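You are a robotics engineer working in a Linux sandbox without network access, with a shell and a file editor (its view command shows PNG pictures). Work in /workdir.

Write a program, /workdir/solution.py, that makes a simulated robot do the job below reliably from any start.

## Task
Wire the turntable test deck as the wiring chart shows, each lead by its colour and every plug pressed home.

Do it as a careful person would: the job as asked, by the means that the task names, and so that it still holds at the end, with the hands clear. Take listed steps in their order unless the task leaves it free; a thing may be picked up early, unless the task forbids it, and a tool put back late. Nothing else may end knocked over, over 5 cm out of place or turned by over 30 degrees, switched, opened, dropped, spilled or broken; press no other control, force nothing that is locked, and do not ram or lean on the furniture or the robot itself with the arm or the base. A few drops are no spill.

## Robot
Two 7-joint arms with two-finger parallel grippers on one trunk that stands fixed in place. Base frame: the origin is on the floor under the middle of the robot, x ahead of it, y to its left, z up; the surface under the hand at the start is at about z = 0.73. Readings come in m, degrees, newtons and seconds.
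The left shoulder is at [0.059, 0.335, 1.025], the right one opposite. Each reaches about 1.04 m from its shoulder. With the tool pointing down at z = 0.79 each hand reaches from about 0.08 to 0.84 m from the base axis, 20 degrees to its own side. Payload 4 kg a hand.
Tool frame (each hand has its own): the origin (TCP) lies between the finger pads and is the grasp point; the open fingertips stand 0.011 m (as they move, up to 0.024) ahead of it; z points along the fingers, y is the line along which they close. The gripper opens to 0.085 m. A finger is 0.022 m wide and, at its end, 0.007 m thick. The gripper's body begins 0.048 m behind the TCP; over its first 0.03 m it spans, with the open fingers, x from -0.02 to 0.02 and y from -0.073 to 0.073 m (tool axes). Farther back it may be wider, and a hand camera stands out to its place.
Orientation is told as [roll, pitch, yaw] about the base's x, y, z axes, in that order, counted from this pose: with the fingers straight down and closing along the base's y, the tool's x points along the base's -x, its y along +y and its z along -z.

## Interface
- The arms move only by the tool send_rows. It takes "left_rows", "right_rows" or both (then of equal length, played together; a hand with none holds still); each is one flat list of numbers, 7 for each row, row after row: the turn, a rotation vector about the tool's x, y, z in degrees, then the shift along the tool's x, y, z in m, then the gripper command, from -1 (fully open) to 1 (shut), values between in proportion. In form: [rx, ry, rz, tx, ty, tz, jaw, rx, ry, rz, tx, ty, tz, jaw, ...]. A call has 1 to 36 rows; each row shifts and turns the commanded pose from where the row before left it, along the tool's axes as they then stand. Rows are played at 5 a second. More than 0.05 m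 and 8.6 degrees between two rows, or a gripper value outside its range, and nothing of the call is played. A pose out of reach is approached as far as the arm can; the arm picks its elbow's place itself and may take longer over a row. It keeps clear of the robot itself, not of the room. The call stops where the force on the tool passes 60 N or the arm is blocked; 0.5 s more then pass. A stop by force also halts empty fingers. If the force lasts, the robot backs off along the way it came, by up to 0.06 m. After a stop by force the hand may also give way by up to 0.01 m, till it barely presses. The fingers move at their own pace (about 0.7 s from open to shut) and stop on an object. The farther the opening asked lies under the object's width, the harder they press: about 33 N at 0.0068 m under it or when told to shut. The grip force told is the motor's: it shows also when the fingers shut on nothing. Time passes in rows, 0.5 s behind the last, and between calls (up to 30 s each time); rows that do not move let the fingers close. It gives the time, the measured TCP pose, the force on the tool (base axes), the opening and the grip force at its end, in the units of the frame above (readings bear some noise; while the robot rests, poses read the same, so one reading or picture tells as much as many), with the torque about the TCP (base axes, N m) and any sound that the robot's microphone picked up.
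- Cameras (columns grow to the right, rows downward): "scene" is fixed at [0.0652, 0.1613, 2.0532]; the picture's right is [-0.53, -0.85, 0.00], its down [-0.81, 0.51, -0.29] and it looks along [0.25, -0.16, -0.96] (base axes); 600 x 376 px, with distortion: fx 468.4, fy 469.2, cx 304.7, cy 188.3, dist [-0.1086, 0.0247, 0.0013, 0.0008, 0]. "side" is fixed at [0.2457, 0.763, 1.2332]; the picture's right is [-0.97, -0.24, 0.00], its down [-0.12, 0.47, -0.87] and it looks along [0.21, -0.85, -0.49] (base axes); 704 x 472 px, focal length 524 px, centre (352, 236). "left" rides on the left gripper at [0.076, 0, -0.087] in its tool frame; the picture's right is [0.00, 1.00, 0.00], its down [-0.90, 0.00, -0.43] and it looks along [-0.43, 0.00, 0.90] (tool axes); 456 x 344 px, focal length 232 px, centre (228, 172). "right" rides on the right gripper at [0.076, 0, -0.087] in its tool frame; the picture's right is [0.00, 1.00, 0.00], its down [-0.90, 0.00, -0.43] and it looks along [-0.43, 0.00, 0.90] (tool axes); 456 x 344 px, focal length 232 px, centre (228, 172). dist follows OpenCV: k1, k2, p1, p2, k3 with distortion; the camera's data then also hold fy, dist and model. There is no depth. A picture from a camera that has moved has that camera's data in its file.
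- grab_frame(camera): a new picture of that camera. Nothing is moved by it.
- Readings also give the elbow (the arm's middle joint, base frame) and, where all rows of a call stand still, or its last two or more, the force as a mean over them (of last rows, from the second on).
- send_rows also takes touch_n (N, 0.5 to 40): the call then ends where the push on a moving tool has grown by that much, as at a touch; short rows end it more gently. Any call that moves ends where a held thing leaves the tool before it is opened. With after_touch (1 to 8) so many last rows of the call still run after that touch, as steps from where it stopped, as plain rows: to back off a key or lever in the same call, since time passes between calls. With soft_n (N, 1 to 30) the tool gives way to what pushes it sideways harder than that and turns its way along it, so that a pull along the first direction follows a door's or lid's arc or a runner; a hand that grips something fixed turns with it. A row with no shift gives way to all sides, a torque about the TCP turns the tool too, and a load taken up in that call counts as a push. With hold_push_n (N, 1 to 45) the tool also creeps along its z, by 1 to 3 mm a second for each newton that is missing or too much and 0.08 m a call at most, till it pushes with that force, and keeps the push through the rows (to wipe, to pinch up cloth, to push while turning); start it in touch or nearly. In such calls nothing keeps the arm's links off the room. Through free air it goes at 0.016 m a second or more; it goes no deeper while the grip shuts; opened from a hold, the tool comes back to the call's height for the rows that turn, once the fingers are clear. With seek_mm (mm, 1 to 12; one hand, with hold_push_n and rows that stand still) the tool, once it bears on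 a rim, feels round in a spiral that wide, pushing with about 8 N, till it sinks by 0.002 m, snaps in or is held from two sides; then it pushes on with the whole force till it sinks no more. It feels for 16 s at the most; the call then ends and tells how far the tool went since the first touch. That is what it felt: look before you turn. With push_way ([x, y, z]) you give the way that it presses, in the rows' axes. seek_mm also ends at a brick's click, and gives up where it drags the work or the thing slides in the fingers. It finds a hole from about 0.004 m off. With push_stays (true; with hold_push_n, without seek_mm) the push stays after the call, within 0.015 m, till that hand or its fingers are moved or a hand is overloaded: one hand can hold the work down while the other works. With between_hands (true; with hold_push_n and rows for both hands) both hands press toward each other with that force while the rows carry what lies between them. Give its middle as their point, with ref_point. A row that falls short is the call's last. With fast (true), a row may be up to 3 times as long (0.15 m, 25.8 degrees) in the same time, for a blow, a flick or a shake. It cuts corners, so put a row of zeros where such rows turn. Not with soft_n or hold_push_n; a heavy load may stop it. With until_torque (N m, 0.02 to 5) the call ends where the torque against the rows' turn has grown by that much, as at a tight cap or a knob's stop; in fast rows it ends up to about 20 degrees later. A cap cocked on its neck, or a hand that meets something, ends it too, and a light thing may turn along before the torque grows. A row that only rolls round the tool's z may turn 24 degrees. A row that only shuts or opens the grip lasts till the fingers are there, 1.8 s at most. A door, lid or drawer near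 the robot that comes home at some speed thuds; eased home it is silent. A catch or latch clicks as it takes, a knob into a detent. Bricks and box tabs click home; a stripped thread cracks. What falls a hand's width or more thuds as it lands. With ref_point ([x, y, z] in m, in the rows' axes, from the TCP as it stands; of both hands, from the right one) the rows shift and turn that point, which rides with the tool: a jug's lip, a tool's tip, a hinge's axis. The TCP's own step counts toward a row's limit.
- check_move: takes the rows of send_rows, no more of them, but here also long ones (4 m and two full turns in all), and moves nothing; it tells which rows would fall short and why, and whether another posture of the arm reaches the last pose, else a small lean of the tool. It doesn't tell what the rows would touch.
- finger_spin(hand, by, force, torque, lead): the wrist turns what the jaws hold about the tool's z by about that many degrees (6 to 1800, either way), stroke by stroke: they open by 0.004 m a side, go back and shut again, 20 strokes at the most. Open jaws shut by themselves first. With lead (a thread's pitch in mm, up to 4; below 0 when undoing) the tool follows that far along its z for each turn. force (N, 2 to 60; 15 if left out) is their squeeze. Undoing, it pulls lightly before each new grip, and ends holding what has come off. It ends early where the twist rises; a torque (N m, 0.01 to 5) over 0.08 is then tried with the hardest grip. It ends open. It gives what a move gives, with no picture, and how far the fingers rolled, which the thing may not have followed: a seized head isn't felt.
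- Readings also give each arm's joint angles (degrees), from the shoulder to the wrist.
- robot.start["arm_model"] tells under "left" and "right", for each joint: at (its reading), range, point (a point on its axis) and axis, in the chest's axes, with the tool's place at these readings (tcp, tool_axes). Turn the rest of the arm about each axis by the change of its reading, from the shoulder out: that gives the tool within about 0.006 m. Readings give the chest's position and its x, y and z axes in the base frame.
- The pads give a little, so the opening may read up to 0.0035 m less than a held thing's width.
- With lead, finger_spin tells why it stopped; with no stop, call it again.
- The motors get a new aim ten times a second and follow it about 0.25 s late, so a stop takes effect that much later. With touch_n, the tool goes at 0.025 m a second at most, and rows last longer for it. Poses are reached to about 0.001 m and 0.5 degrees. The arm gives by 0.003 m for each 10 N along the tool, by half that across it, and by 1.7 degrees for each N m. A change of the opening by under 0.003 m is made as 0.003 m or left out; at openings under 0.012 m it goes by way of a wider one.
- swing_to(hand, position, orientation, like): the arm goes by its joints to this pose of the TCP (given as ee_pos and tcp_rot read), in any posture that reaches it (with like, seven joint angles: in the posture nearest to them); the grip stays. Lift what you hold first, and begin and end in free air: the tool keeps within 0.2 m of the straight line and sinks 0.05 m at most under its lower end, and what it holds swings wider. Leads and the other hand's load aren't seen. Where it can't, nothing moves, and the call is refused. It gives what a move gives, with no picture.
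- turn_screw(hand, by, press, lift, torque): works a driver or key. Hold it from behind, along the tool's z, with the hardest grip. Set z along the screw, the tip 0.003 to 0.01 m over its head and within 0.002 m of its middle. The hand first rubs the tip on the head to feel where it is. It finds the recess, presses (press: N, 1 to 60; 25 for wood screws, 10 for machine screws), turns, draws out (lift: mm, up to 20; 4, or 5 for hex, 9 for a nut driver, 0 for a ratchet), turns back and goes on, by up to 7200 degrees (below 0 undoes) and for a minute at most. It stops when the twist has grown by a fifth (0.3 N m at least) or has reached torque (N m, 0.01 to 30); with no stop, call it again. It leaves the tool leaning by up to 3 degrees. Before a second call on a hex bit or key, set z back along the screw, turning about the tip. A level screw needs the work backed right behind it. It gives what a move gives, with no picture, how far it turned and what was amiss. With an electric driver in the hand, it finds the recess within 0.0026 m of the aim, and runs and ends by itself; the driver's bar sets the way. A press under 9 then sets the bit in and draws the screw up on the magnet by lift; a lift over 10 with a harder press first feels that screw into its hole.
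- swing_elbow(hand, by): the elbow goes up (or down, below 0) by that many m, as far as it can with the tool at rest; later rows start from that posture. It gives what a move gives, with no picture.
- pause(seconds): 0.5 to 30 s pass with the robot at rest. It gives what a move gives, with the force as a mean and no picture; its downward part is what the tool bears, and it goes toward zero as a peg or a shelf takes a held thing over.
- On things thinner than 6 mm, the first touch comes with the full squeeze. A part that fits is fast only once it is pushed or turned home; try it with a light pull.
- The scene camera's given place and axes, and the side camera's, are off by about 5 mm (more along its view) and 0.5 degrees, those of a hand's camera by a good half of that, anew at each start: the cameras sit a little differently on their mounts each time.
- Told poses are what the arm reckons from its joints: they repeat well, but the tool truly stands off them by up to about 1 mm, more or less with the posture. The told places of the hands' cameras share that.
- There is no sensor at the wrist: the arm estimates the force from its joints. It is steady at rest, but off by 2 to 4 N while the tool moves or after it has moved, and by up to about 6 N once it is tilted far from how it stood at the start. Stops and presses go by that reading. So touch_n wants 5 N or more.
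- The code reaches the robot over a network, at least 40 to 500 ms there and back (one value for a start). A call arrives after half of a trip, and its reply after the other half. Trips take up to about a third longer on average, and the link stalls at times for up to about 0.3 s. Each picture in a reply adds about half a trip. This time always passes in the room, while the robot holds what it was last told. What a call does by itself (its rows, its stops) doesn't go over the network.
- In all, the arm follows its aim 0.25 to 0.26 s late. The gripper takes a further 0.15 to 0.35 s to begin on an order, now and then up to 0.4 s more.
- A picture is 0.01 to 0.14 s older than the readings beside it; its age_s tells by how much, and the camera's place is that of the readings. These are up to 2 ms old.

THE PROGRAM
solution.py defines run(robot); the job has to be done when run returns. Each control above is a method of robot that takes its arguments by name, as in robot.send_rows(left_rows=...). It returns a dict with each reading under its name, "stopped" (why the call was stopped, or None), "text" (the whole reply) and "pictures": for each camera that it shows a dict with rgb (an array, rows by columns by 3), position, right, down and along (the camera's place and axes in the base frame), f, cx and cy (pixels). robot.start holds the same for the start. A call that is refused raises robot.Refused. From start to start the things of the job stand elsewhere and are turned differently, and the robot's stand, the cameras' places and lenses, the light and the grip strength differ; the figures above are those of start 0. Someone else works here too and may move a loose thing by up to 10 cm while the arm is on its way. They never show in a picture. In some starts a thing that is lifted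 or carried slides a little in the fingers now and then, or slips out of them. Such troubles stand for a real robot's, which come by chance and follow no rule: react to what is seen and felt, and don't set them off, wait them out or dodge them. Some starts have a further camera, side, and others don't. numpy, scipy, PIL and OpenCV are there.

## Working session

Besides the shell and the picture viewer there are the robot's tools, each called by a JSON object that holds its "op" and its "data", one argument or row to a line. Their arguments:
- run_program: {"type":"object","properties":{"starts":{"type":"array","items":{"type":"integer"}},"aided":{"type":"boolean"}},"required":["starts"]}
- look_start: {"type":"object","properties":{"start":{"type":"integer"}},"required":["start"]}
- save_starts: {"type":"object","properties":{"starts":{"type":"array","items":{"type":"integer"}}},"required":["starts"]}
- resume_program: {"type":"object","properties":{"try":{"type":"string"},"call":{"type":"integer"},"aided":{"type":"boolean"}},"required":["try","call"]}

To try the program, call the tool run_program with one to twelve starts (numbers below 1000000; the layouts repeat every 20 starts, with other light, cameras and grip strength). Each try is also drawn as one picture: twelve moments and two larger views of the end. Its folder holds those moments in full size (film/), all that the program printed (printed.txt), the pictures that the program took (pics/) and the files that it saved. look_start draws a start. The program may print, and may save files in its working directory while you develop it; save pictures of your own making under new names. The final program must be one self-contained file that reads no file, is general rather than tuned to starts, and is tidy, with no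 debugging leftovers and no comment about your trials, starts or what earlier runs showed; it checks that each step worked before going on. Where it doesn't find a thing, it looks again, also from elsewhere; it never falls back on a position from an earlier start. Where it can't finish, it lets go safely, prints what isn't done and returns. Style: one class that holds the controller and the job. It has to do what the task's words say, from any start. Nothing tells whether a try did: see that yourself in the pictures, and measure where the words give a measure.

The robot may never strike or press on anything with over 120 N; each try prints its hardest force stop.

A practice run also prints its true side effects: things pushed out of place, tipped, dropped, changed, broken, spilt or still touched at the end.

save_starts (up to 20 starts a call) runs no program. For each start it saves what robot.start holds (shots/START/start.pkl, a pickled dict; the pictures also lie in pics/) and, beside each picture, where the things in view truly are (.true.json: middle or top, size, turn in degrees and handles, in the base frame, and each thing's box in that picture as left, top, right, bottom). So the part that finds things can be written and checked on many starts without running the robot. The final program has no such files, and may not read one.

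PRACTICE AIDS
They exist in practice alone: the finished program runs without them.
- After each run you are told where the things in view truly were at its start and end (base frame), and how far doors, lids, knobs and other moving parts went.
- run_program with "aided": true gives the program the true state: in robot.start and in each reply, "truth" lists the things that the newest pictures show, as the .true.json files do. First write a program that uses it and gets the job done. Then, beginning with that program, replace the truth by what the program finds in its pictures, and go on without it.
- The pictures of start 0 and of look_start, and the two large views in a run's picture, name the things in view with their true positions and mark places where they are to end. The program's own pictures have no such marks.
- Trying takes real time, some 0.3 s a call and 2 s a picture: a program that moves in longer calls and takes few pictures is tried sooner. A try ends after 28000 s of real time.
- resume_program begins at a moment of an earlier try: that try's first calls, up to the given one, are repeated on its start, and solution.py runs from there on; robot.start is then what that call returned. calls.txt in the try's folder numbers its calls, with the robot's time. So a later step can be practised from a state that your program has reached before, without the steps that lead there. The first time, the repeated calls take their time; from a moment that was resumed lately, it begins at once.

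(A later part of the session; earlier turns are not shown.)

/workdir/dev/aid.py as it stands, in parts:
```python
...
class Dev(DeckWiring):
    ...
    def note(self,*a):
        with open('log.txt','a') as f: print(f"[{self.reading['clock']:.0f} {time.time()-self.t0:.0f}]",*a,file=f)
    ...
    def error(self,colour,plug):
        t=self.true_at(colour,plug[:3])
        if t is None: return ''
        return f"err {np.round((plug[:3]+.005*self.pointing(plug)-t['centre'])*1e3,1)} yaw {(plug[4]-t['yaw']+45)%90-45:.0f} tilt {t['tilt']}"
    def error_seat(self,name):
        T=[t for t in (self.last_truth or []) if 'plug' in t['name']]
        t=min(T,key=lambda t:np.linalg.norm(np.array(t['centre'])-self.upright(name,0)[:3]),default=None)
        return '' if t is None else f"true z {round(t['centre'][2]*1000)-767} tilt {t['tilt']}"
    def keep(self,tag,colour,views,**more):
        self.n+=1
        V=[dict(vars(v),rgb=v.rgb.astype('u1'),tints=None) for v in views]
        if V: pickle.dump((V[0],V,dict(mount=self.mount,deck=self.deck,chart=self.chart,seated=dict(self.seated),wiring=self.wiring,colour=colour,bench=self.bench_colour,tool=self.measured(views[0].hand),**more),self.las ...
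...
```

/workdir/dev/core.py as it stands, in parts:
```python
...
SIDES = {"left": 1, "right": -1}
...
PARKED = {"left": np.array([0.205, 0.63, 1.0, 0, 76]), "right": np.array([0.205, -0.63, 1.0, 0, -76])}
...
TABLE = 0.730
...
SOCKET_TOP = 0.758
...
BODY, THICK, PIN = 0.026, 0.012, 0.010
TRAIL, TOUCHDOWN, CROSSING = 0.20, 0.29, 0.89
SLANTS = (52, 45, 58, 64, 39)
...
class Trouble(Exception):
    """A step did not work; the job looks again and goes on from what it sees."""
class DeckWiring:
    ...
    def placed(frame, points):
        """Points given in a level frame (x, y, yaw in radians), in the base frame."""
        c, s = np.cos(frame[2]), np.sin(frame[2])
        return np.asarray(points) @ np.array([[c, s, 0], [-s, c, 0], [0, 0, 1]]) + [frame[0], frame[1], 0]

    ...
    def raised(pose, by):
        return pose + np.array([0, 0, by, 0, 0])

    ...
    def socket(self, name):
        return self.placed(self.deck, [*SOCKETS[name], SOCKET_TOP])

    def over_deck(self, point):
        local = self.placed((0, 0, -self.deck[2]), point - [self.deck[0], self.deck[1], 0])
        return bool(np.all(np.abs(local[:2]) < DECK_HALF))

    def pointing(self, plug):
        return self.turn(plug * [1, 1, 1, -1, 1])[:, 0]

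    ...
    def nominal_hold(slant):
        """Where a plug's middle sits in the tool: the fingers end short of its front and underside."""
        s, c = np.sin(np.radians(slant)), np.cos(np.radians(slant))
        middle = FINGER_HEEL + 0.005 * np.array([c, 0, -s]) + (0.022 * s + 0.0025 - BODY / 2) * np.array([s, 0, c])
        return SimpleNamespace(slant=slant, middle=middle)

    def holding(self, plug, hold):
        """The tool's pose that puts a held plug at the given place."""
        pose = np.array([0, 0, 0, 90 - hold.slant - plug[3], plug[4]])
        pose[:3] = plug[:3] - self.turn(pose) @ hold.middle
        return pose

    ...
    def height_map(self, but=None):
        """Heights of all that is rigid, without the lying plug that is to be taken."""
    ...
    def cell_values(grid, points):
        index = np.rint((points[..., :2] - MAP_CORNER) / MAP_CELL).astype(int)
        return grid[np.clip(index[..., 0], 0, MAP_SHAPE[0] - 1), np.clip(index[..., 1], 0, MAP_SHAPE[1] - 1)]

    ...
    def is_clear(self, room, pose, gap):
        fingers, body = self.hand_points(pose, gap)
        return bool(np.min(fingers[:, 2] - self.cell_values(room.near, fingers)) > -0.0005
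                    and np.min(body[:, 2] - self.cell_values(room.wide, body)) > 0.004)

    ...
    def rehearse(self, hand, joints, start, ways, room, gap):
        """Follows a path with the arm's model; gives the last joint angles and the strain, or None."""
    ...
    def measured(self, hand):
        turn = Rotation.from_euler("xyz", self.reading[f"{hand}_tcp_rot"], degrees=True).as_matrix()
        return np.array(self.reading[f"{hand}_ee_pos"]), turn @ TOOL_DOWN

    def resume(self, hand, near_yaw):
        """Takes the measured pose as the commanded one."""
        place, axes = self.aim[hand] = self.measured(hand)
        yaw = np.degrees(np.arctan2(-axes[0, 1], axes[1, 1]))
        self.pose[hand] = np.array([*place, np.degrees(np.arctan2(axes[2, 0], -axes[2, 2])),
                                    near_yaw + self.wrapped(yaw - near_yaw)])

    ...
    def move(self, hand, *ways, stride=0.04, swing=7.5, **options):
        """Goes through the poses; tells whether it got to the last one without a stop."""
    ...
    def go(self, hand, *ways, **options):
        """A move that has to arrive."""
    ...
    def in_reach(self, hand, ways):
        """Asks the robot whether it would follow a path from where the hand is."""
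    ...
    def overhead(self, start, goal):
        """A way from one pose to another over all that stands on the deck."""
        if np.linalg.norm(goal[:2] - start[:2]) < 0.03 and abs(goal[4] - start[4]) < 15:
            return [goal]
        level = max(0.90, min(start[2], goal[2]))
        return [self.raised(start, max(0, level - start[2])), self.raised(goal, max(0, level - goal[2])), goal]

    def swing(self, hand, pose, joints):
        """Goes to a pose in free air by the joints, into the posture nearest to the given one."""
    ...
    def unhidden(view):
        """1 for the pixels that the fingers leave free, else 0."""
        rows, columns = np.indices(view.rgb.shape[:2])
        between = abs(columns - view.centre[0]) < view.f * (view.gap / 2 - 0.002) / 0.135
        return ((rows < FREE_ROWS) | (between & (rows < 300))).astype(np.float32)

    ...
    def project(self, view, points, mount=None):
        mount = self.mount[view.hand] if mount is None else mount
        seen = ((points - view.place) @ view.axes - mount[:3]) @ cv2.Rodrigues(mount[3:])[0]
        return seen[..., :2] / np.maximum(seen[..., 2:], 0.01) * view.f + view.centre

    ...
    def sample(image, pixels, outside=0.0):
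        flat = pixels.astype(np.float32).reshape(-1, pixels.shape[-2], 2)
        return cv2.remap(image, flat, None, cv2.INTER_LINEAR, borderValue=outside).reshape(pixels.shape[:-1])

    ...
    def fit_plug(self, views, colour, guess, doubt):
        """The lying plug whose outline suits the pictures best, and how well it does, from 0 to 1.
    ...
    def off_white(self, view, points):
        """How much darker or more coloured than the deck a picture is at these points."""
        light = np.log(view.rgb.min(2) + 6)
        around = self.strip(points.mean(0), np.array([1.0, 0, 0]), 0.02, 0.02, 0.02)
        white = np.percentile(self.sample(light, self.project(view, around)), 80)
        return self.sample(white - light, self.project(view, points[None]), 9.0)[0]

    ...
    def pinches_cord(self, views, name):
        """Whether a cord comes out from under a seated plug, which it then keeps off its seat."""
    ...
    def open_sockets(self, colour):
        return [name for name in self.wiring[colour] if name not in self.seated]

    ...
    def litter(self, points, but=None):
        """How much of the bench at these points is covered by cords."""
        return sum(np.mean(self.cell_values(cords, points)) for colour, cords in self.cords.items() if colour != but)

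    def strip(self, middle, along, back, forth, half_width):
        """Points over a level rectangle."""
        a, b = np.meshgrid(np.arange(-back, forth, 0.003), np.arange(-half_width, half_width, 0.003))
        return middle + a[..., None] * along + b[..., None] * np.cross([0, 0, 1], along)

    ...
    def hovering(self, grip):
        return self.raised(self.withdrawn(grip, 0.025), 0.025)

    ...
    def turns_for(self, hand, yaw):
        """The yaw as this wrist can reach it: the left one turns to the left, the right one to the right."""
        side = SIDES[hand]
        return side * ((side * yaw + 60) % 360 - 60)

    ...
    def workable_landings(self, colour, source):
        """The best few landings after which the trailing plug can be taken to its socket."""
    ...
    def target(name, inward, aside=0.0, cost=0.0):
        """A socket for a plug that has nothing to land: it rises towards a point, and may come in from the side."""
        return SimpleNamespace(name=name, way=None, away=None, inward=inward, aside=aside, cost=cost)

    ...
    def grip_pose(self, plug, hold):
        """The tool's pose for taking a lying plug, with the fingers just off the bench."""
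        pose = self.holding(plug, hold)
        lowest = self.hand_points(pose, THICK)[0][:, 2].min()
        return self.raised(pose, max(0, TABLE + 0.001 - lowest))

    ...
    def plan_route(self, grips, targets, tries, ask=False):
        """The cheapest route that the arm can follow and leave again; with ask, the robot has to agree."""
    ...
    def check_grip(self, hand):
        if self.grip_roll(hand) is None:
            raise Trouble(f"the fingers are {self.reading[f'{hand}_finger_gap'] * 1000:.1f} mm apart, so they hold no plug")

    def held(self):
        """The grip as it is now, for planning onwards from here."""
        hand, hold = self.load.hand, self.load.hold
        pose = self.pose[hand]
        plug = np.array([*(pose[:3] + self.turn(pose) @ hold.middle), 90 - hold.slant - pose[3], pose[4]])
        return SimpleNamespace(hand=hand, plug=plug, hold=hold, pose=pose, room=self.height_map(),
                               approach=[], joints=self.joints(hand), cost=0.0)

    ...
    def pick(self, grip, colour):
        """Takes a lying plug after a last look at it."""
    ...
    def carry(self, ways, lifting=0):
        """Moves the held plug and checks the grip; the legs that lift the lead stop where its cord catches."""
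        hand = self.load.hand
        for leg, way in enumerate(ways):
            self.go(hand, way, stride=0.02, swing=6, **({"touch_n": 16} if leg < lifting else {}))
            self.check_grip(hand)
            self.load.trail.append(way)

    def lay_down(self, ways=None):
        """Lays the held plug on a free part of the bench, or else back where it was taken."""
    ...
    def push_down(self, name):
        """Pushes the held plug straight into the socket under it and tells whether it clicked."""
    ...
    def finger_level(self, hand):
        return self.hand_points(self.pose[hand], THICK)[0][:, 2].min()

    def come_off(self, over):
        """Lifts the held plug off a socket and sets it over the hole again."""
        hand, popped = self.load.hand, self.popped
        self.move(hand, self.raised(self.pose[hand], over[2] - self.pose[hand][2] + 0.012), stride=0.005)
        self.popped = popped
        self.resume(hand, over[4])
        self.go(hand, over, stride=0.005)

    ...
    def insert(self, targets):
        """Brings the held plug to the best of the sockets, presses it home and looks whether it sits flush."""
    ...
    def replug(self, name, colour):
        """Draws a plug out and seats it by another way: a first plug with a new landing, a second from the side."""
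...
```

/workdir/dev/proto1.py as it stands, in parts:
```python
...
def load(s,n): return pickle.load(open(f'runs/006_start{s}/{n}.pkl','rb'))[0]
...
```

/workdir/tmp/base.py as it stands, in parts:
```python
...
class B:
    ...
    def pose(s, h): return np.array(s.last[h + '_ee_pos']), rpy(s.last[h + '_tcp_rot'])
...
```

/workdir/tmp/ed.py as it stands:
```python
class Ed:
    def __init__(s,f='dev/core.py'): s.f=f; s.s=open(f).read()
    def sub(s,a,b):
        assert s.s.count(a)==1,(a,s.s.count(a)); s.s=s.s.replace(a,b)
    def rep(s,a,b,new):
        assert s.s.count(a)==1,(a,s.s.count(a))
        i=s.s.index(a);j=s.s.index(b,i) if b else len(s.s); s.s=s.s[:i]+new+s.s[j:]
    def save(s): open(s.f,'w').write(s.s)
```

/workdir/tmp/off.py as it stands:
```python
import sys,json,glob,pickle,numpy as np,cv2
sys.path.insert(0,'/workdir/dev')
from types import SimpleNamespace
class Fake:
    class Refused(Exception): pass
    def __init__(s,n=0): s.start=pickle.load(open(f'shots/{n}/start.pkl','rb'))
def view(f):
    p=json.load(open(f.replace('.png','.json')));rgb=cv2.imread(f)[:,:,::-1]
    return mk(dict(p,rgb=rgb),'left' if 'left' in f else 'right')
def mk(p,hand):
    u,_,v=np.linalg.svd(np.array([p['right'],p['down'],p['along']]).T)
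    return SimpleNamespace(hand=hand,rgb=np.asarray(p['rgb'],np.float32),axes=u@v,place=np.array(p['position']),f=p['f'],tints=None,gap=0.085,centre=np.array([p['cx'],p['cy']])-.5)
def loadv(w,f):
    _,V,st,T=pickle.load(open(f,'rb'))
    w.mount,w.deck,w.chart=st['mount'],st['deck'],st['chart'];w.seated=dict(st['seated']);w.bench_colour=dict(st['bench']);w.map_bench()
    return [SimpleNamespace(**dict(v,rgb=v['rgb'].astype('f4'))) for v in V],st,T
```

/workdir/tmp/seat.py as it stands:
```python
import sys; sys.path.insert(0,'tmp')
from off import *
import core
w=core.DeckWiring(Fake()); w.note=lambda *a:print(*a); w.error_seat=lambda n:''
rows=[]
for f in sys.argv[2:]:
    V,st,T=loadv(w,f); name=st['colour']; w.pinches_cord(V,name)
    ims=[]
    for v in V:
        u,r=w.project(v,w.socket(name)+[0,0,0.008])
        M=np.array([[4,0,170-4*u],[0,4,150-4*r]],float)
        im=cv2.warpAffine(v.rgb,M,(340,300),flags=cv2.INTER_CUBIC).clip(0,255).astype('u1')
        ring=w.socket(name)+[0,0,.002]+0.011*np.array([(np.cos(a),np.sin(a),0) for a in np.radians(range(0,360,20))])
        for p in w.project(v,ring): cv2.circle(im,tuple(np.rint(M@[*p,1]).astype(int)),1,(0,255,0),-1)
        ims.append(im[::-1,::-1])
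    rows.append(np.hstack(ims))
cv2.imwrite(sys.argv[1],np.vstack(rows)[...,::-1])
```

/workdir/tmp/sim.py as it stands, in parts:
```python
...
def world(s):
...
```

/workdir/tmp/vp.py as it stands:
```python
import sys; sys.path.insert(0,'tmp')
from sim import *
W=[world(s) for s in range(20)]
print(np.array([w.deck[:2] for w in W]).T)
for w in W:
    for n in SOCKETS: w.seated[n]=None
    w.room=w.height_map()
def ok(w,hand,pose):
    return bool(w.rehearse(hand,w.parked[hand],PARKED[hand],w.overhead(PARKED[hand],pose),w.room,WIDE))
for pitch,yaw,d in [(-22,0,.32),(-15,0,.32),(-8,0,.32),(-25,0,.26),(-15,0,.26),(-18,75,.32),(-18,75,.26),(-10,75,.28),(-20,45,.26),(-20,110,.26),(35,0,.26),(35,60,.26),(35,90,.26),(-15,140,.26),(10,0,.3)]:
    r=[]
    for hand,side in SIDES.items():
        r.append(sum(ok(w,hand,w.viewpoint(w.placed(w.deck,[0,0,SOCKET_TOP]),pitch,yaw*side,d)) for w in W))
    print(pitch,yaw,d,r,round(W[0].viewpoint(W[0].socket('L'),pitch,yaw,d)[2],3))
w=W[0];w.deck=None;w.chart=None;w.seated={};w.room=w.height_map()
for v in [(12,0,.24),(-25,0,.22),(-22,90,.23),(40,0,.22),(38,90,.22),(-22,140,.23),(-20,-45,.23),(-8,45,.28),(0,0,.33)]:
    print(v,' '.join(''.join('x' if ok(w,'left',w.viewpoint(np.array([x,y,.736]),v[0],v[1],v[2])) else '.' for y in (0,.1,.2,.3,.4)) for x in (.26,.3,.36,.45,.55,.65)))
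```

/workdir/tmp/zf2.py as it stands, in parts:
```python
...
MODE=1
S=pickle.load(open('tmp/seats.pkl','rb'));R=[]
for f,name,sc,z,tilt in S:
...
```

```bash
cd /workdir && cat > tmp/zf3.py <<'E'
import sys; sys.path.insert(0,'tmp')
from off import *
import core
from core import *
np.set_printoptions(suppress=True,precision=2,linewidth=200)
w=core.DeckWiring(Fake()); w.note=lambda *a:None
WIR={'L':'black','IN':'black','OUT':'red','COM':'red','NO':'yellow','A':'yellow','N':'blue','B':'blue'}
CAP,NV,PR=float(sys.argv[1]),int(sys.argv[2]),float(sys.argv[3])
def rise(self,views,name):
    seat=self.seated[name]
    shifts=np.stack(np.meshgrid(np.arange(-2.5,2.6,.5),np.arange(-2.5,2.6,.5),np.arange(-3,9,.25),indexing='ij'),-1).reshape(-1,3)/1000
    top=self.socket(name)+[0,0,BODY]
    a=np.radians(seat.pose[4]+seat.roll+45+90*np.arange(4))
    C=top+THICK/2*2**.5*np.c_[np.cos(a),np.sin(a),0*a]
    score=-PR*np.sum(shifts[:,:2]**2,1)*1e6
    for view in views[:NV]:
        logs=np.log(view.rgb+6)
        gx,gy=cv2.Sobel(logs,-1,1,0)/8,cv2.Sobel(logs,-1,0,1)/8
        px=self.project(view,C)
        edges=[(C[i],C[i-1]) for i in range(4)]+[(C[i],C[i]-[0,0,.012]) for i in (px[:,0].argmin(),px[:,0].argmax())]
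        for p,q in edges:
            line=np.linspace(p,q,12)[1:-1]
            d=np.diff(self.project(view,np.array([p,q])),axis=0)[0]
            if np.hypot(*d)<4: continue
            L=np.hypot(*d); n=np.array([d[1],-d[0]])/L
            g=np.minimum(np.linalg.norm(gx*n[0]+gy*n[1],axis=2),CAP).astype('f4')/CAP
            score=score+self.sample(g,self.project(view,line+shifts[:,None])).mean(1)*L/20
    return shifts[score.argmax()]*1000
S=pickle.load(open('tmp/seats.pkl','rb'));R=[]
for f,name,sc,z,tilt in S:
    V,st,T=loadv(w,f); x=rise(w,V,name); R.append((*x,z,sc,list(WIR).index(name)//2))
    if sc>.8 or z>=2 or abs(x[2]-z)>1.3: print(f[7:-9],name,'r%.1f t%d'%(sc,z),x[2],end=' | ')
R=np.array(R);print()
for k in range(4):
    Q=R[(R[:,3]==0)&(R[:,5]==k)];print(k,len(Q),np.percentile(Q[:,2],[0,5,25,50,75,95,100]))
E
python tmp/zf3.py 0.2 3 0.05 > tmp/o1 & python tmp/zf3.py 0.2 2 0.05 > tmp/o2; wait; cat tmp/o1 tmp/o2
```

```text
6_start2/v002 COM r1.3 t2 1.25 | 7_start3/v002 IN r1.2 t2 1.5 | 7_start3/v004 IN r1.0 t2 0.25 | 8_start15/v043 B r0.2 t0 -2.5 | 8_start6/v006 OUT r0.1 t0 -1.5 | 8_start6/v017 COM r0.1 t0 -1.75 | 8_start6/v023 IN r0.1 t0 -1.75 | 8_start7/v054 A r1.0 t0 -0.75 | 8_start8/v056 N r1.9 t0 -0.25 | 8_start9/v017 IN r0.3 t0 -1.5 | 8_start9/v035 NO r0.4 t0 -1.5 | 9_start107/v050 NO r0.9 t0 -0.25 | 9_start128/v006 OUT r0.2 t0 -1.5 | 9_start128/v036 NO r1.1 t0 -1.0 | 9_start128/v038 NO r0.8 t0 -0.75 | 9_start128/v047 NO r0.0 t0 -1.75 | 9_start131/v017 L r0.1 t0 -2.75 | 9_start131/v022 IN r0.0 t0 2.25 | 9_start131/v033 A r0.2 t0 -1.5 | 9_start131/v039 B r0.2 t0 -1.75 | 9_start152/v034 NO r0.8 t0 -1.25 | 9_start152/v113 N r1.0 t0 -1.0 | 9_start152/v115 B r0.1 t0 -1.5 | 9_start152/v119 N r1.4 t0 -1.25 | 9_start152/v121 B r0.2 t6 4.5 | 9_start152/v125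 B r0.1 t0 -1.5 | 9_start173/v049 NO r0.9 t0 -1.0 | 9_start194/v006 OUT r0.1 t0 -1.5 | 9_start194/v022 L r0.1 t0 -1.5 | 9_start216/v039 B r0.1 t0 -2.0 | 9_start258/v006 OUT r0.2 t0 -2.75 | 9_start258/v011 COM r0.1 t0 -1.75 | 9_start258/v017 IN r0.1 t0 -1.5 | 9_start279/v028 A r0.1 t0 -2.0 | 9_start279/v033 NO r0.1 t1 -0.75 | 
0 31 [-2.75 -1.62 -1.   -0.75 -0.25  0.25  2.25]
1 34 [-2.75 -1.75 -1.   -0.5  -0.25  0.34  0.75]
2 40 [-2.   -1.51 -1.06 -0.75 -0.44  0.25  0.5 ]
3 38 [-2.5  -1.79 -1.25 -0.88 -0.31  0.25  0.5 ]
6_start2/v002 COM r1.3 t2 1.25 | 7_start3/v002 IN r1.2 t2 1.5 | 7_start3/v004 IN r1.0 t2 0.25 | 8_start15/v043 B r0.2 t0 -2.5 | 8_start6/v006 OUT r0.1 t0 -1.5 | 8_start6/v017 COM r0.1 t0 -2.25 | 8_start6/v023 IN r0.1 t0 -1.75 | 8_start7/v054 A r1.0 t0 -0.75 | 8_start8/v017 IN r0.2 t0 -1.5 | 8_start8/v056 N r1.9 t0 -0.5 | 8_start9/v017 IN r0.3 t0 -1.5 | 8_start9/v035 NO r0.4 t0 -1.5 | 9_start107/v050 NO r0.9 t0 -0.25 | 9_start128/v006 OUT r0.2 t0 -1.5 | 9_start128/v036 NO r1.1 t0 -1.25 | 9_start128/v038 NO r0.8 t0 -0.75 | 9_start128/v047 NO r0.0 t0 -2.0 | 9_start131/v017 L r0.1 t0 -2.75 | 9_start131/v022 IN r0.0 t0 2.0 | 9_start131/v033 A r0.2 t0 -1.5 | 9_start131/v039 B r0.2 t0 -1.75 | 9_start152/v034 NO r0.8 t0 -1.25 | 9_start152/v051 B r0.2 t0 -1.5 | 9_start152/v113 N r1.0 t0 -1.0 | 9_start152/v115 B r0.1 t0 -1.75 | 9_start152/v119 N r1.4 t0 -0.75 | 9_start152/v121 B r0.2 t6 4.5 | 9_start152/v125 B r0.1 t0 -1.5 | 9_start173/v049 NO r0.9 t0 -1.0 | 9_start194/v022 L r0.1 t0 -1.5 | 9_start216/v039 B r0.1 t0 -2.0 | 9_start258/v006 OUT r0.2 t0 -2.75 | 9_start258/v011 COM r0.1 t0 -1.5 | 9_start258/v017 IN r0.1 t0 -1.5 | 9_start279/v028 A r0.1 t0 -2.0 | 9_start279/v033 NO r0.1 t1 -0.75 | 9_start279/v039 B r0.1 t0 -1.75 | 
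0 31 [-2.75 -1.62 -1.25 -0.75 -0.25  0.12  2.  ]
1 34 [-2.75 -1.76 -1.   -0.5  -0.25  0.09  0.25]
2 40 [-2.   -1.52 -1.25 -0.75 -0.5   0.25  0.5 ]
3 38 [-2.5  -1.79 -1.25 -0.75 -0.06  0.29  1.25]
```

```bash
cd /workdir && python - <<'E'
import sys; sys.path.insert(0,'tmp')
from ed import Ed
e=Ed()
# drift
e.sub('''            rows = []
        return True
''','''            rows = []
        if np.linalg.norm(self.reading[f"{hand}_wrist_force"]) < 7:
            self.resume(hand, ways[-1][4])
        return True
''')
e.rep('''    def go(self''','''    def in_reach''','''    def go(self, hand, *ways, slack=0.02, **options):
        """A move that has to arrive."""
        if not self.move(hand, *ways, **options):
            raise Trouble(f"the {hand} hand was stopped: {self.reading['stopped']}")
        place, axes = self.measured(hand)
        if np.linalg.norm(place - ways[-1][:3]) > slack or np.abs(axes - self.turn(ways[-1])).max() > 0.06:
            self.note("short", np.round(ways[-1], 3), np.round((place - ways[-1][:3]) * 1000, 1), self.reading[f"{hand}_wrist_force"], self.reading[f"{hand}_joint angles"])
            raise Trouble(f"the {hand} hand fell short")

''')
e.sub('''        if np.abs(self.pose[hand] - parked).max() < 1e-6:
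            return
''','''        if self.is_at(hand, parked):
            return
''')
e.sub("or np.abs(self.pose[hand] - parked).max() > 0.01:","or not self.is_at(hand, parked):")
e.sub('''    def lift(self, hand):''','''    def is_at(self, hand, pose):
        return bool(np.all(np.abs(self.pose[hand] - pose) < [0.02, 0.02, 0.02, 3, 3]))

    def lift(self, hand):''')
e.sub("        if np.linalg.norm(self.pose[hand][:3] - ways[0][:3]) > 0.04:\n","        if not self.is_at(hand, ways[0]):\n")
# deck check
e.rep('''            self.note("stands"''','''        return missing''','''            shown = [np.median(self.off_white(view, body)) for view in views
                     if self.sample(self.unhidden(view), self.project(view, body[None])).min() > 0.99]
            self.note("stands", name, np.round(np.median(shown), 2), len(shown))
            if shown and np.median(shown) < 0.5:
                missing.append(self.seated.pop(name))
''')
# flush
e.sub('''    def pinches_cord(self, views, name):
        """Whether a cord comes out from under a seated plug, which it then keeps off its seat."""''','''    def cord_at_foot(self, views, name):
        """Whether a cord seems to come out from under a seated plug."""''')
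e.rep('''        self.note("pinch"''','''    # ---- planning''','''        self.note("pinch", name, round(score, 2), self.error_seat(name))
        return score > 0.8

    def proudness(self, views, name):
        """How far a plug stands over its seat, from the edges around its shoulder."""
        seat = self.seated[name]
        shifts = np.mgrid[-5:6, -5:6, -6:18:0.5].reshape(3, -1).T * 0.0005
        angles = np.radians(seat.pose[4] + seat.roll + np.arange(45, 360, 90))
        corners = self.socket(name) + np.c_[np.cos(angles), np.sin(angles), 0 * angles] * THICK / np.sqrt(2) + [0, 0, SHOULDER]
        score = -np.sum((shifts[:, :2] / 0.0045) ** 2, 1)
        for view in views:
            slopes = np.stack([cv2.Sobel(np.log(view.rgb + 6), -1, *order) / 8 for order in ((1, 0), (0, 1))], -1)
            columns = self.project(view, corners)[:, 0]
            edges = [(corners[i], corners[i - 1]) for i in range(4)]
            edges += [(corners[i], corners[i] - [0, 0, 0.012]) for i in (columns.argmin(), columns.argmax())]
            for ends in edges:
                du, dv = np.diff(self.project(view, np.array(ends)), axis=0)[0]
                across = np.minimum(np.linalg.norm(slopes @ [dv, -du], axis=2) / 4, np.hypot(du, dv) / 20)
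                line = np.linspace(*ends, 12)[1:-1] + shifts[:, None]
                score += self.sample(across.astype(np.float32), self.project(view, line)).mean(1)
        self.note("proud", name, shifts[score.argmax(), 2] * 1000)
        return shifts[score.argmax(), 2]

''')
e.sub("BODY, THICK, PIN = 0.026, 0.012, 0.010","BODY, SHOULDER, THICK, PIN = 0.026, 0.02525, 0.012, 0.010")
e.sub("seat.flush = not self.pinches_cord(views, name)","seat.flush = self.proudness(views, name) < (0.0009 if self.cord_at_foot(views, name) else 0.0036)")
# press
e.rep('''            if felt_in_vain:
''','''            if self.finger_level(hand) < SOCKET_TOP + 0.001''','''            in_hole = clicked or (miss[2] < PIN - 0.0025 and np.hypot(*miss[:2]) < 0.009)
            if felt_in_vain:
                self.come_off(over)
                clicked = False
            if in_hole and not clicked:
                clicked = self.push_down(name)
                self.check_grip(hand)
''')
# carry: exact at the end
e.sub('''            self.go(hand, way, stride=0.02, swing=6, **({"touch_n": 16} if leg < lifting else {}))
''','''            self.go(hand, way, stride=0.02, swing=6, **({"touch_n": 16} if leg < lifting else {}))
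''')
e.sub('''        self.carry(route.ways, 0 if route.target.way is None else 2)
''','''        self.carry(route.ways, 0 if route.target.way is None else 2)
        self.go(hand, route.ways[-1], slack=0.004)
''')
# pick
e.rep('''        plug, quality = self.fit_plug(views, colour, grip.plug''','''        self.lying[colour] = []
        self.close_on''','''        seen, quality = self.fit_plug(views, colour, grip.seen, (0.0001, 0.3))
        change = seen - grip.seen
        self.note("hover", np.round(change * [1e3, 1e3, 1e3, 1, 1], 1), round(quality, 2), self.error(colour, seen))
        self.keep("hover", colour, views)
        if quality < 0.45 or np.linalg.norm(change[:3]) > 0.008 or abs(change[4]) > 15:
            raise Trouble("the plug no longer lies where it was seen")
        plug = grip.plug + change
        pose = self.grip_pose(plug, grip.hold)
        self.go(hand, self.raised(pose, 0.02), stride=0.02)
        self.move(hand, pose, stride=0.005, touch_n=8)
        if np.linalg.norm(self.measured(hand)[0] - pose[:3]) > 0.0035:
            raise Trouble("the fingers did not get down to the plug")
''')
e.rep('''    def grips(self, plug, slants):''','''        room = self.height_map(plug)''','''    def grips(self, seen, slants, flip=0):
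        """Each grip by which a hand gets to a lying plug; with a flip of 180 it is taken as if it lay the other way round."""
        plug = np.r_[seen[:3], -seen[3] if flip else seen[3], seen[4] + flip]
''')
e.sub('key = ("grip", hand, slant, *np.rint(plug[:2] / 0.03))','key = ("grip", hand, slant, flip, *np.rint(plug[:2] / 0.03))')
e.sub('''                    grips.append(SimpleNamespace(hand=hand, plug=turned, hold=hold, pose=pose, gap=gap, room=room,
                                                 approach=ways, joints=outcome[0], cost=cost, key=key))''','''                    grips.append(SimpleNamespace(hand=hand, seen=seen, flip=flip, plug=turned, hold=hold, pose=pose, gap=gap,
                                                 room=room, approach=ways, joints=outcome[0], cost=cost, key=key))''')
e.sub('''        return SimpleNamespace(hand=hand, plug=plug, hold=hold, pose=pose, room=self.height_map(),''','''        return SimpleNamespace(hand=hand, flip=0, plug=plug, hold=hold, pose=pose, room=self.height_map(),''')
e.rep('''    def plan_laying(self''','''    # ---- handling''','''    def targets_for(self, colour, source):
        """The sockets that a lead's next plug may go to."""
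        taken = [name for name in self.wiring[colour] if name in self.seated]
        if taken:
            return [self.target(name, self.socket(taken[0])) for name in self.open_sockets(colour)]
        return self.workable_landings(colour, source)

    def free_spots(self, colour, room):
        """The places on the bench where a plug can be laid, within its cord's reach, each with its cost."""
        partner = [self.socket(name) for name in self.wiring[colour] if name in self.seated]
        spots = []
        for x in np.arange(-0.20, 0.12, 0.02):
            for y in np.arange(-0.36, 0.37, 0.03):
                at = self.placed(self.deck, [x, y, TABLE + THICK / 2])
                yaw = 0.0
                if partner:
                    back = partner[0] - at
                    yaw = np.degrees(np.arctan2(back[1], back[0]))
                    if not 0.11 < np.hypot(*back[:2]) < TRAIL + 0.01:
                        continue
                for turn in (0, -35, 35):
                    spot = np.array([*at, 0, yaw + turn])
                    around = self.strip(at, self.pointing(spot), 0.05, 0.03, 0.03)
                    if (self.cell_values(room.near, around).max() < TABLE + 0.001
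                            and self.is_clear(room, self.holding(spot, self.nominal_hold(SLANTS[1])), 0.04)):
                        spots.append((30 * self.litter(around, colour) + abs(turn) / (30 if partner else 100), spot))
        return spots

    def plan_laying(self, grips, colour):
        """A grip and the way to a free spot, if possible one from which the plug can be taken to a socket."""
        options = []
        for cost, spot in self.free_spots(colour, grips[0].room):
            for grip in grips:
                laid = np.r_[spot[:4], self.turns_for(grip.hand, spot[4] + grip.flip)]
                crossing = np.mean([self.over_deck(at) for at in np.linspace(grip.plug[:3], spot[:3], 10)])
                effort = 5 * np.linalg.norm(spot[:3] - grip.plug[:3]) + abs(laid[4] - grip.plug[4]) / 120 + 3 * crossing
                options.append((cost + grip.cost + effort, grip, spot, laid))
        targets = self.targets_for(colour, grips[0].plug[:3])
        fallback, useless = (None, None), []
        for _, grip, spot, laid in sorted(options, key=lambda option: option[0])[:1500]:
            if any(np.all(np.abs(spot - other) < [0.05, 0.05, 1, 1, 30]) for other in useless):
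                continue
            near = np.linalg.norm(spot[:2] - grip.plug[:2]) < 0.08
            level = max(grip.plug[2] + 0.02, TABLE + (0.04 if near else 0.11))
            plugs = [np.r_[grip.plug[:2], level, grip.plug[3:]], np.r_[laid[:2], level, laid[3:]], self.raised(laid, 0.001)]
            ways = [self.holding(plug, grip.hold) for plug in plugs]
            if not self.rehearse(grip.hand, grip.joints, grip.pose, ways, grip.room, THICK):
                continue
            onward = all(self.plan_route(self.grips(spot + [0, 0, 0, 0, turn], SLANTS[:3]), targets, 40) for turn in (-12, 12))
            if (onward or fallback[0] is None) and self.in_reach(grip.hand, grip.approach + ways):
                self.note("laying", np.round(spot, 3), onward, len(useless))
                if onward:
                    return grip, ways
                fallback = grip, ways
            if not onward:
                useless.append(spot)
            if len(useless) > 25:
                break
        return fallback

''')
e.sub('''        ways = ways or self.plan_laying(self.held(), self.load.colour)
        if ways is None or not self.in_reach(hand, ways):
''','''        ways = ways or self.plan_laying([self.held()], self.load.colour)[1]
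        if ways is None:
''')
e.rep('''        sockets = self.open_sockets(colour)
        if len(sockets) == 2 and not plugs''','''    def replug''','''        taken = [name for name in self.wiring[colour] if name in self.seated]
        if not plugs and not taken:
            raise Trouble("no plug was found")
        targets = self.targets_for(colour, plugs[0][:3]) if plugs else []
        route = self.plan_route([grip for plug in plugs for grip in self.grips(plug, SLANTS)], targets, 600, ask=True)
        if route:
            self.note("plan", colour, route.target.name, route.target.way, route.grip.hand, route.grip.hold.slant, route.grip.gap, route.yaw, round(route.cost, 2))
            self.pick(route.grip, colour)
            self.insert(targets)
            return
        grips = [grip for plug in plugs for flip in (0, 180) for grip in self.grips(plug, (90, 105, 75, 60), flip)]
        grip, ways = self.plan_laying(grips, colour) if grips else (None, None)
        if grip and not (taken and self.tried["laying", colour] % 4 == 3):
            self.note("relay", colour, grip.hand, grip.hold.slant, grip.flip)
            self.tried["laying", colour] += 1
            self.pick(grip, colour)
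            self.lay_down(ways)
        elif taken:
            self.note("unplug", colour, taken)
            self.tried["laying", colour] = 0
            self.replug(taken[0], colour)
        else:
            raise Trouble("no plug can be taken")

''')
e.sub("not (taken and self.tried[\"laying\", colour] % 4 == 3)","not (taken and self.tried[\"laying\", colour] >= 3)")
e.save()
E
cat > tmp/rl.py <<'E'
import sys; sys.path.insert(0,'tmp')
from sim import *
DeckWiring.note=lambda s,*a: a[0]=='laying' and print('  ',*a)
DeckWiring.in_reach=lambda s,h,w: True
def case(layout,colour,plugs,seated):
    w=world(layout); w.lying={colour:[np.array(p) for p in plugs]}
    for c in w.cords: w.cords[c]*=0
    w.seated={n:None for n in seated}
    t0=time.time()
    G=[g for p in w.lying[colour] for f in (0,180) for g in w.grips(p,(90,105,75,60),f)]
    print(layout,colour,[(g.hand[0],g.hold.slant,g.flip) for g in G])
    g,ways=w.plan_laying(G,colour) if G else (None,None)
    print('  ->',g and (g.hand,g.hold.slant,g.flip),round(time.time()-t0))
six=['OUT','COM','IN','L','NO','A']
case(12,'blue',[[0.3254,0.0627,0.7407,-17,161]],six+['B'])
case(12,'blue',[[0.2981,-0.1084,0.7388,-5,162.6],[0.3476,-0.1042,0.7389,-4,69.5]],six)
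case(12,'blue',[[0.3356,-0.1058,0.7373,-3,72.8],[0.2708,-0.1086,0.7429,16.6,77]],six)
case(13,'yellow',[[0.26,-0.05,0.736,0,200],[0.25,0.0,0.736,0,120]],six[:4])
case(2,'red',[[0.25,0.2,0.736,0,180]],[])
E
python tmp/rl.py; sed -i 's/w.pinches_cord(V,name)/w.cord_at_foot(V,name); w.proudness(V,name)/' tmp/seat.py; python tmp/seat.py tmp/a.png runs/016_start2/v002_seat.pkl runs/017_start3/v00[24]_seat.pkl runs/019_start107/v050_seat.pkl runs/019_start128/v03[68]_seat.pkl runs/019_start152/v{034,113,119,121}_seat.pkl runs/019_start131/v022_seat.pkl| grep proud | tr '\n' ' '
```

```text
12 blue [('l', 90, 180), ('l', 75, 180), ('l', 60, 180)]
   laying [  0.269   0.07    0.736   0.    -18.435] True 0
  -> ('left', 75, 180) 1
12 blue [('l', 75, 180), ('r', 75, 180), ('l', 60, 180), ('r', 60, 180)]
   laying [ 0.289  0.01   0.736  0.    35.   ] True 0
  -> ('right', 60, 180) 4
12 blue []
  -> None 0
13 yellow [('r', 75, 180), ('l', 60, 180), ('r', 60, 180), ('l', 60, 180)]
   laying [ 0.289  0.02   0.736  0.    35.   ] False 0
   laying [  0.289   0.05    0.736   0.    -35.   ] True 2
  -> ('right', 60, 180) 7
2 red [('l', 60, 180), ('r', 60, 180)]
   laying [  0.449   0.25    0.736   0.    -35.   ] True 0
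  -> ('left', 60, 180) 4
proud COM 2.0 proud IN 2.2500000000000004 proud IN 1.0 proud NO 0.5 proud NO -0.25 proud NO 0.0 proud NO -0.5 proud N -0.25 proud N -0.5 proud B 5.25 proud IN 3.2500000000000004 
```

```bash
cd /workdir && cat > tmp/rm.py <<'E'
import sys; sys.path.insert(0,'tmp')
from sim import *
w=world(12); w.deck=None; w.chart=None; w.lying={}; w.things[:]=False
room=w.height_map()
def ok(pose,via):
    hand='left'; st=PARKED[hand]; goal=w.hovering(pose)
    ways=w.overhead(st,goal)
    if via:
        mid=(ways[0]+ways[1])/2; mid[:2]=via[:2]; mid[2]=via[2]; ways.insert(1,mid)
    return w.rehearse(hand,w.parked[hand],st,ways+[pose],room,.028)
sl=int(sys.argv[1])
for via in (None,(0.40,0.36,0.97),(0.45,0.30,0.92)):
    print('slant',sl,via)
    for x in (.25,.30,.36,.5):
        print('  ',x,' '.join(''.join('x' if ok(w.grip_pose(np.array([x,y,.736,0,yaw]),w.nominal_hold(sl)),via) else '.' for yaw in range(-60,300,30)) for y in (-.2,-.1,0,.1,.2,.3)))
E
python tmp/rm.py 90 > tmp/o1 & python tmp/rm.py 52 > tmp/o2; wait; cat tmp/o1 tmp/o2
```

```text
slant 90 None
   0.25 ............ ............ .x.......... x.x......... ............ ............
   0.3 ............ .x.......... ............ ..x......... xx.x.....x.. xxx..xxxxxxx
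   0.36 x........... .x.......... .x.......... x.x......... xxxxxxxxxxxx xxxxxxxxxxxx
   0.5 .xx......... xxxxxxxxxxx. xxxxxxxxxxxx xxxxxxxxxxxx xxxxxxxxxxxx .xxxxxxxxxxx
slant 90 (0.4, 0.36, 0.97)
   0.25 xxxxxxxxxxxx xxxxxxxxxxxx xxxxxxxxxxxx xxxxxxxxxxxx ............ ............
   0.3 xxxxxxxxxxxx xxxxxxxxxxxx xxxxxxxxxxxx xxxxxxxxxxxx xxxxxxxxxxxx xxxxxxxxxxx.
   0.36 xxxxxxxxxxxx xxxxxxxxxxxx xxxxxxxxxxxx xxxxxxxxxxxx xxxxxxxxxxxx xxxxxxxxxxxx
   0.5 .xxxxxxxxxxx xxxxxxxxxxxx xxxxxxxxxxxx xxxxxxxxxxxx xxxxxxxxxxxx .xxxxxxxxxxx
slant 90 (0.45, 0.3, 0.92)
   0.25 xxxxxxxxxxxx xxxxxxxxxxxx xxxxxxxxxxxx xxxxxxxxxxxx ............ ............
   0.3 xxxxxxxxxxxx xxxxxxxxxxxx xxxxxxxxxxxx xxxxxxxxxxxx xxxxxxxxxxxx xxxxx.xxxxx.
   0.36 xxxxxxxxxxxx xxxxxxxxxxxx xxxxxxxxxxxx xxxxxxxxxxxx xxxxxxxxxxxx xxxxxxxxxxxx
   0.5 .xxxxxxxxxxx xxxxxxxxxxxx xxxxxxxxxxxx xxxxxxxxxxxx xxxxxxxxxxxx .xxxxxxxxxxx
slant 52 None
   0.25 ..x......... .xxx........ xxxx........ xxxxx....... xxxxx....... xxxxxx......
   0.3 ..xx........ .xxxx....... xxxxxx...... xxxxx....... xxxxxx...... xxxxxx......
   0.36 ...xx....... ..xxxx...... xxxxxx...... xxxxxx...... xxxxxx...... xxxxxxx.....
   0.5 ....xxx..... ....xxxx.... ...xxxxx.... ...xxxxxx... ..xxxxxxxx.. ..xxxxxx.xxx
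slant 52 (0.4, 0.36, 0.97)
   0.25 ..xxxxx..... .xxxxxx..... xxxxx....... xxxxx....... xxxxx....... xxxxxx......
   0.3 ..xxxxx..... .xxxxxx..... xxxxxx...... xxxxx....... xxxxxx...... xxxxxx......
   0.36 ...xxxx.x... ..xxxxx.x... xxxxxx.x.... xxxxxx...... xxxxxx...... xxxxxxx.....
   0.5 ....xxxxxx.. ....xxxxxxx. ...xxxxx.xxx ...xxxxxxxxx ..xxxxxxxxxx ..xxxxxx.xxx
slant 52 (0.45, 0.3, 0.92)
   0.25 ..xxxxx..... .xxxxxx...xx xxxxx.....xx xxxxx.....xx xxxxx.....xx xxxxxx.....x
   0.3 ...xxxx..... .xxxxxx..xxx xxxxxx...xxx xxxxx....xxx xxxxxx....xx xxxxxx.....x
   0.36 ...xxxx..x.. ..xxxxx..xx. xxxxxx.x.xxx xxxxxx...xxx xxxxxx....xx xxxxxxx...xx
   0.5 ....xxxx.x.. ....xxxx.xx. ...xxxxx.xxx ...xxxxxxxxx ..xxxxxxxxxx ..xxxxxx.xxx
```

```bash
cd /workdir && python - <<'E'
import sys; sys.path.insert(0,'tmp')
from ed import Ed
e=Ed()
e.rep('''    def overhead(self''','''    def swing(self''','''    @staticmethod
    def gateway(parked, pose):
        """The pose between a parking place and the deck by which the wrist keeps its distance from the shoulder."""
        return np.array([0.44, 0.32 * np.sign(parked[1]), 0.94, *(parked[3:] + pose[3:]) / 2])

    def overhead(self, start, goal):
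        """A way from one pose to another over all that stands on the deck."""
        if np.linalg.norm(goal[:2] - start[:2]) < 0.03 and abs(goal[4] - start[4]) < 15:
            return [goal]
        level = max(0.90, min(start[2], goal[2]))
        first = self.gateway(start, goal) if abs(start[1]) > 0.6 else self.raised(start, max(0, level - start[2]))
        return [first, self.raised(goal, max(0, level - goal[2])), goal]

''')
e.sub("between = np.array([0.36, 0.36 * SIDES[hand], 1.03, 0, (self.pose[hand][4] + parked[4]) / 2])","between = self.raised(self.gateway(parked, self.pose[hand]), 0.04)")
e.sub("(0.0009 if self.cord_at_foot(views, name) else 0.0036)","(0.0009 if self.cord_at_foot(views, name) else 0.004)")
e.save()
E
python tmp/vp.py 2>&1 | tail -24 > tmp/o1 & (python tmp/rl.py; python tmp/sim.py 0 2 3 7 8 10 12 16) > tmp/o2; wait; cat tmp/o1 tmp/o2
```

```text
-22 0 0.32 [20, 20] 0.973
-15 0 0.32 [20, 20] 0.98
-8 0 0.32 [20, 20] 0.984
-25 0 0.26 [20, 20] 0.92
-15 0 0.26 [20, 20] 0.926
-18 75 0.32 [19, 19] 0.977
-18 75 0.26 [20, 20] 0.925
-10 75 0.28 [20, 20] 0.946
-20 45 0.26 [20, 20] 0.924
-20 110 0.26 [17, 19] 0.924
35 0 0.26 [0, 0] 0.882
35 60 0.26 [20, 20] 0.882
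35 90 0.26 [20, 20] 0.882
-15 140 0.26 [19, 20] 0.926
10 0 0.3 [19, 20] 0.959
(12, 0, 0.24) xxxxx xxxxx xxxxx xxxxx xxxxx ...x.
(-25, 0, 0.22) .x... xx... xx... xxxxx xxxxx xxxxx
(-22, 90, 0.23) xxxxx xxxxx xxxxx xxxxx xxxxx .xxxx
(40, 0, 0.22) xxxxx xxxxx xxxxx ..... ..... .....
(38, 90, 0.22) ..xxx xxxxx xxxxx xxxxx xxxxx xxxxx
(-22, 140, 0.23) xxxxx xxxxx xxxxx xxxxx .xxxx ...xx
(-20, -45, 0.23) x.... xx..x xxxxx xxxx. xxxx. xxx..
(-8, 45, 0.28) xxxxx xxx.x xxxxx xxxxx xxxxx xxxxx
(0, 0, 0.33) xxxxx xxxxx xxxxx xxxxx xxxxx xxxxx
12 blue [('l', 90, 0), ('r', 90, 0), ('l', 105, 0), ('r', 105, 0), ('r', 75, 0), ('l', 90, 180), ('r', 90, 180), ('r', 105, 180), ('l', 75, 180), ('r', 75, 180), ('l', 60, 180), ('r', 60, 180)]
   laying [ 0.269 -0.02   0.736  0.    18.435] True 0
  -> ('right', 75, 180) 1
12 blue [('l', 90, 0), ('r', 90, 0), ('l', 105, 0), ('r', 105, 0), ('l', 75, 0), ('r', 75, 0), ('l', 90, 180), ('r', 90, 180), ('l', 105, 180), ('r', 105, 180), ('l', 75, 180), ('r', 75, 180), ('l', 60, 180), ('r', 60, 180)]
   laying [ 0.289  0.01   0.736  0.    35.   ] True 0
  -> ('right', 60, 180) 5
12 blue [('l', 105, 0), ('r', 105, 0), ('l', 75, 180), ('r', 75, 180), ('l', 60, 180), ('l', 90, 0), ('l', 105, 0), ('l', 75, 0), ('r', 75, 0), ('l', 60, 0), ('r', 60, 0), ('l', 90, 180), ('l', 105, 180), ('r', 105, 180), ('l', 75, 180)]
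   laying [ 0.309 -0.14   0.736  0.     0.   ] True 0
  -> ('left', 60, 0) 5
13 yellow [('l', 90, 0), ('r', 90, 0), ('l', 105, 0), ('r', 105, 0), ('l', 75, 0), ('r', 75, 0), ('l', 60, 0), ('l', 90, 180), ('r', 90, 180), ('l', 105, 180), ('r', 105, 180), ('l', 75, 180), ('r', 75, 180), ('l', 60, 180), ('r', 60, 180), ('l', 90, 0), ('r', 90, 0), ('l', 105, 0), ('r', 105, 0), ('l', 75, 0), ('r', 75, 0), ('r', 60, 0), ('l', 90, 180), ('r', 90, 180), ('l', 105, 180), ('r', 105, 180), ('l', 75, 180), ('r', 75, 180), ('l', 60, 180), ('r', 60, 180)]
   laying [ 0.269 -0.07   0.736  0.     0.   ] False 0
   laying [ 0.249  0.08   0.736  0.    35.   ] True 5
  -> ('right', 75, 180) 9
2 red [('r', 90, 0), ('l', 105, 0), ('r', 105, 0), ('r', 75, 0), ('r', 60, 0), ('r', 90, 180), ('r', 105, 180), ('l', 75, 180), ('r', 75, 180), ('l', 60, 180), ('r', 60, 180)]
   laying [0.249 0.19  0.736 0.    0.   ] False 0
   laying [0.249 0.25  0.736 0.    0.   ] True 2
  -> ('right', 75, 0) 4
0 OUT@90 l52 y30 3.8 > COM r52 y0 1.2 | IN@150 r52 y30 5.2 > L l58 y30 1.0 | NO@150 l52 y45 5.4 > A r58 y-30 0.8 | B@-120 r58 y-60 4.8 > N l58 y30 2.0 14
2 OUT@60 l52 y15 2.3 > COM l58 y15 2.1 | IN@100 l45 y15 5.4 > L l52 y270 0.8 | yellow NONE(g10,t5) | B@-70 r58 y-30 6.1 > NONE 15
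3 OUT@90 l52 y30 2.6 > COM r58 y-15 1.2 | IN@120 r52 y30 7.2 > L r52 y-45 1.2 | NO@150 r52 y-255 5.2 > A r58 y-45 0.9 | B@-120 r52 y-60 5.5 > N l52 y30 3.4 14
7 OUT@60 l58 y0 2.3 > NONE | IN@130 r52 y15 4.4 > L l58 y45 1.2 | NO@150 r52 y-270 6.1 > A r52 y-45 0.4 | B@-120 r52 y-60 5.1 > N l52 y30 2.2 14
8 OUT@120 l52 y75 3.4 > COM r52 y0 1.0 | IN@120 r52 y30 4.6 > L l58 y45 1.3 | yellow NONE(g4,t5) | B@-120 r45 y-60 4.5 > N l52 y30 2.3 13
10 OUT@80 l58 y0 3.9 > COM l52 y0 1.9 | IN@120 r52 y30 4.8 > L l58 y0 1.4 | A@120 l58 y30 7.5 > NONE | B@-120 r58 y-60 4.9 > N l58 y30 2.1 12
12 OUT@110 l52 y75 2.2 > COM r52 y0 0.8 | L@-120 r45 y-45 6.3 > IN l52 y240 3.4 | yellow NONE(g15,t5) | B@-120 r52 y-60 4.8 > N l52 y30 3.7 16
16 OUT@-180 l52 y240 4.2 > COM r52 y0 0.5 | IN@-170 r45 y-45 5.0 > L l52 y45 0.5 | A@120 l45 y45 6.5 > NO r52 y-240 2.5 | B@-120 r52 y-60 5.3 > N l58 y30 2.8 16
```

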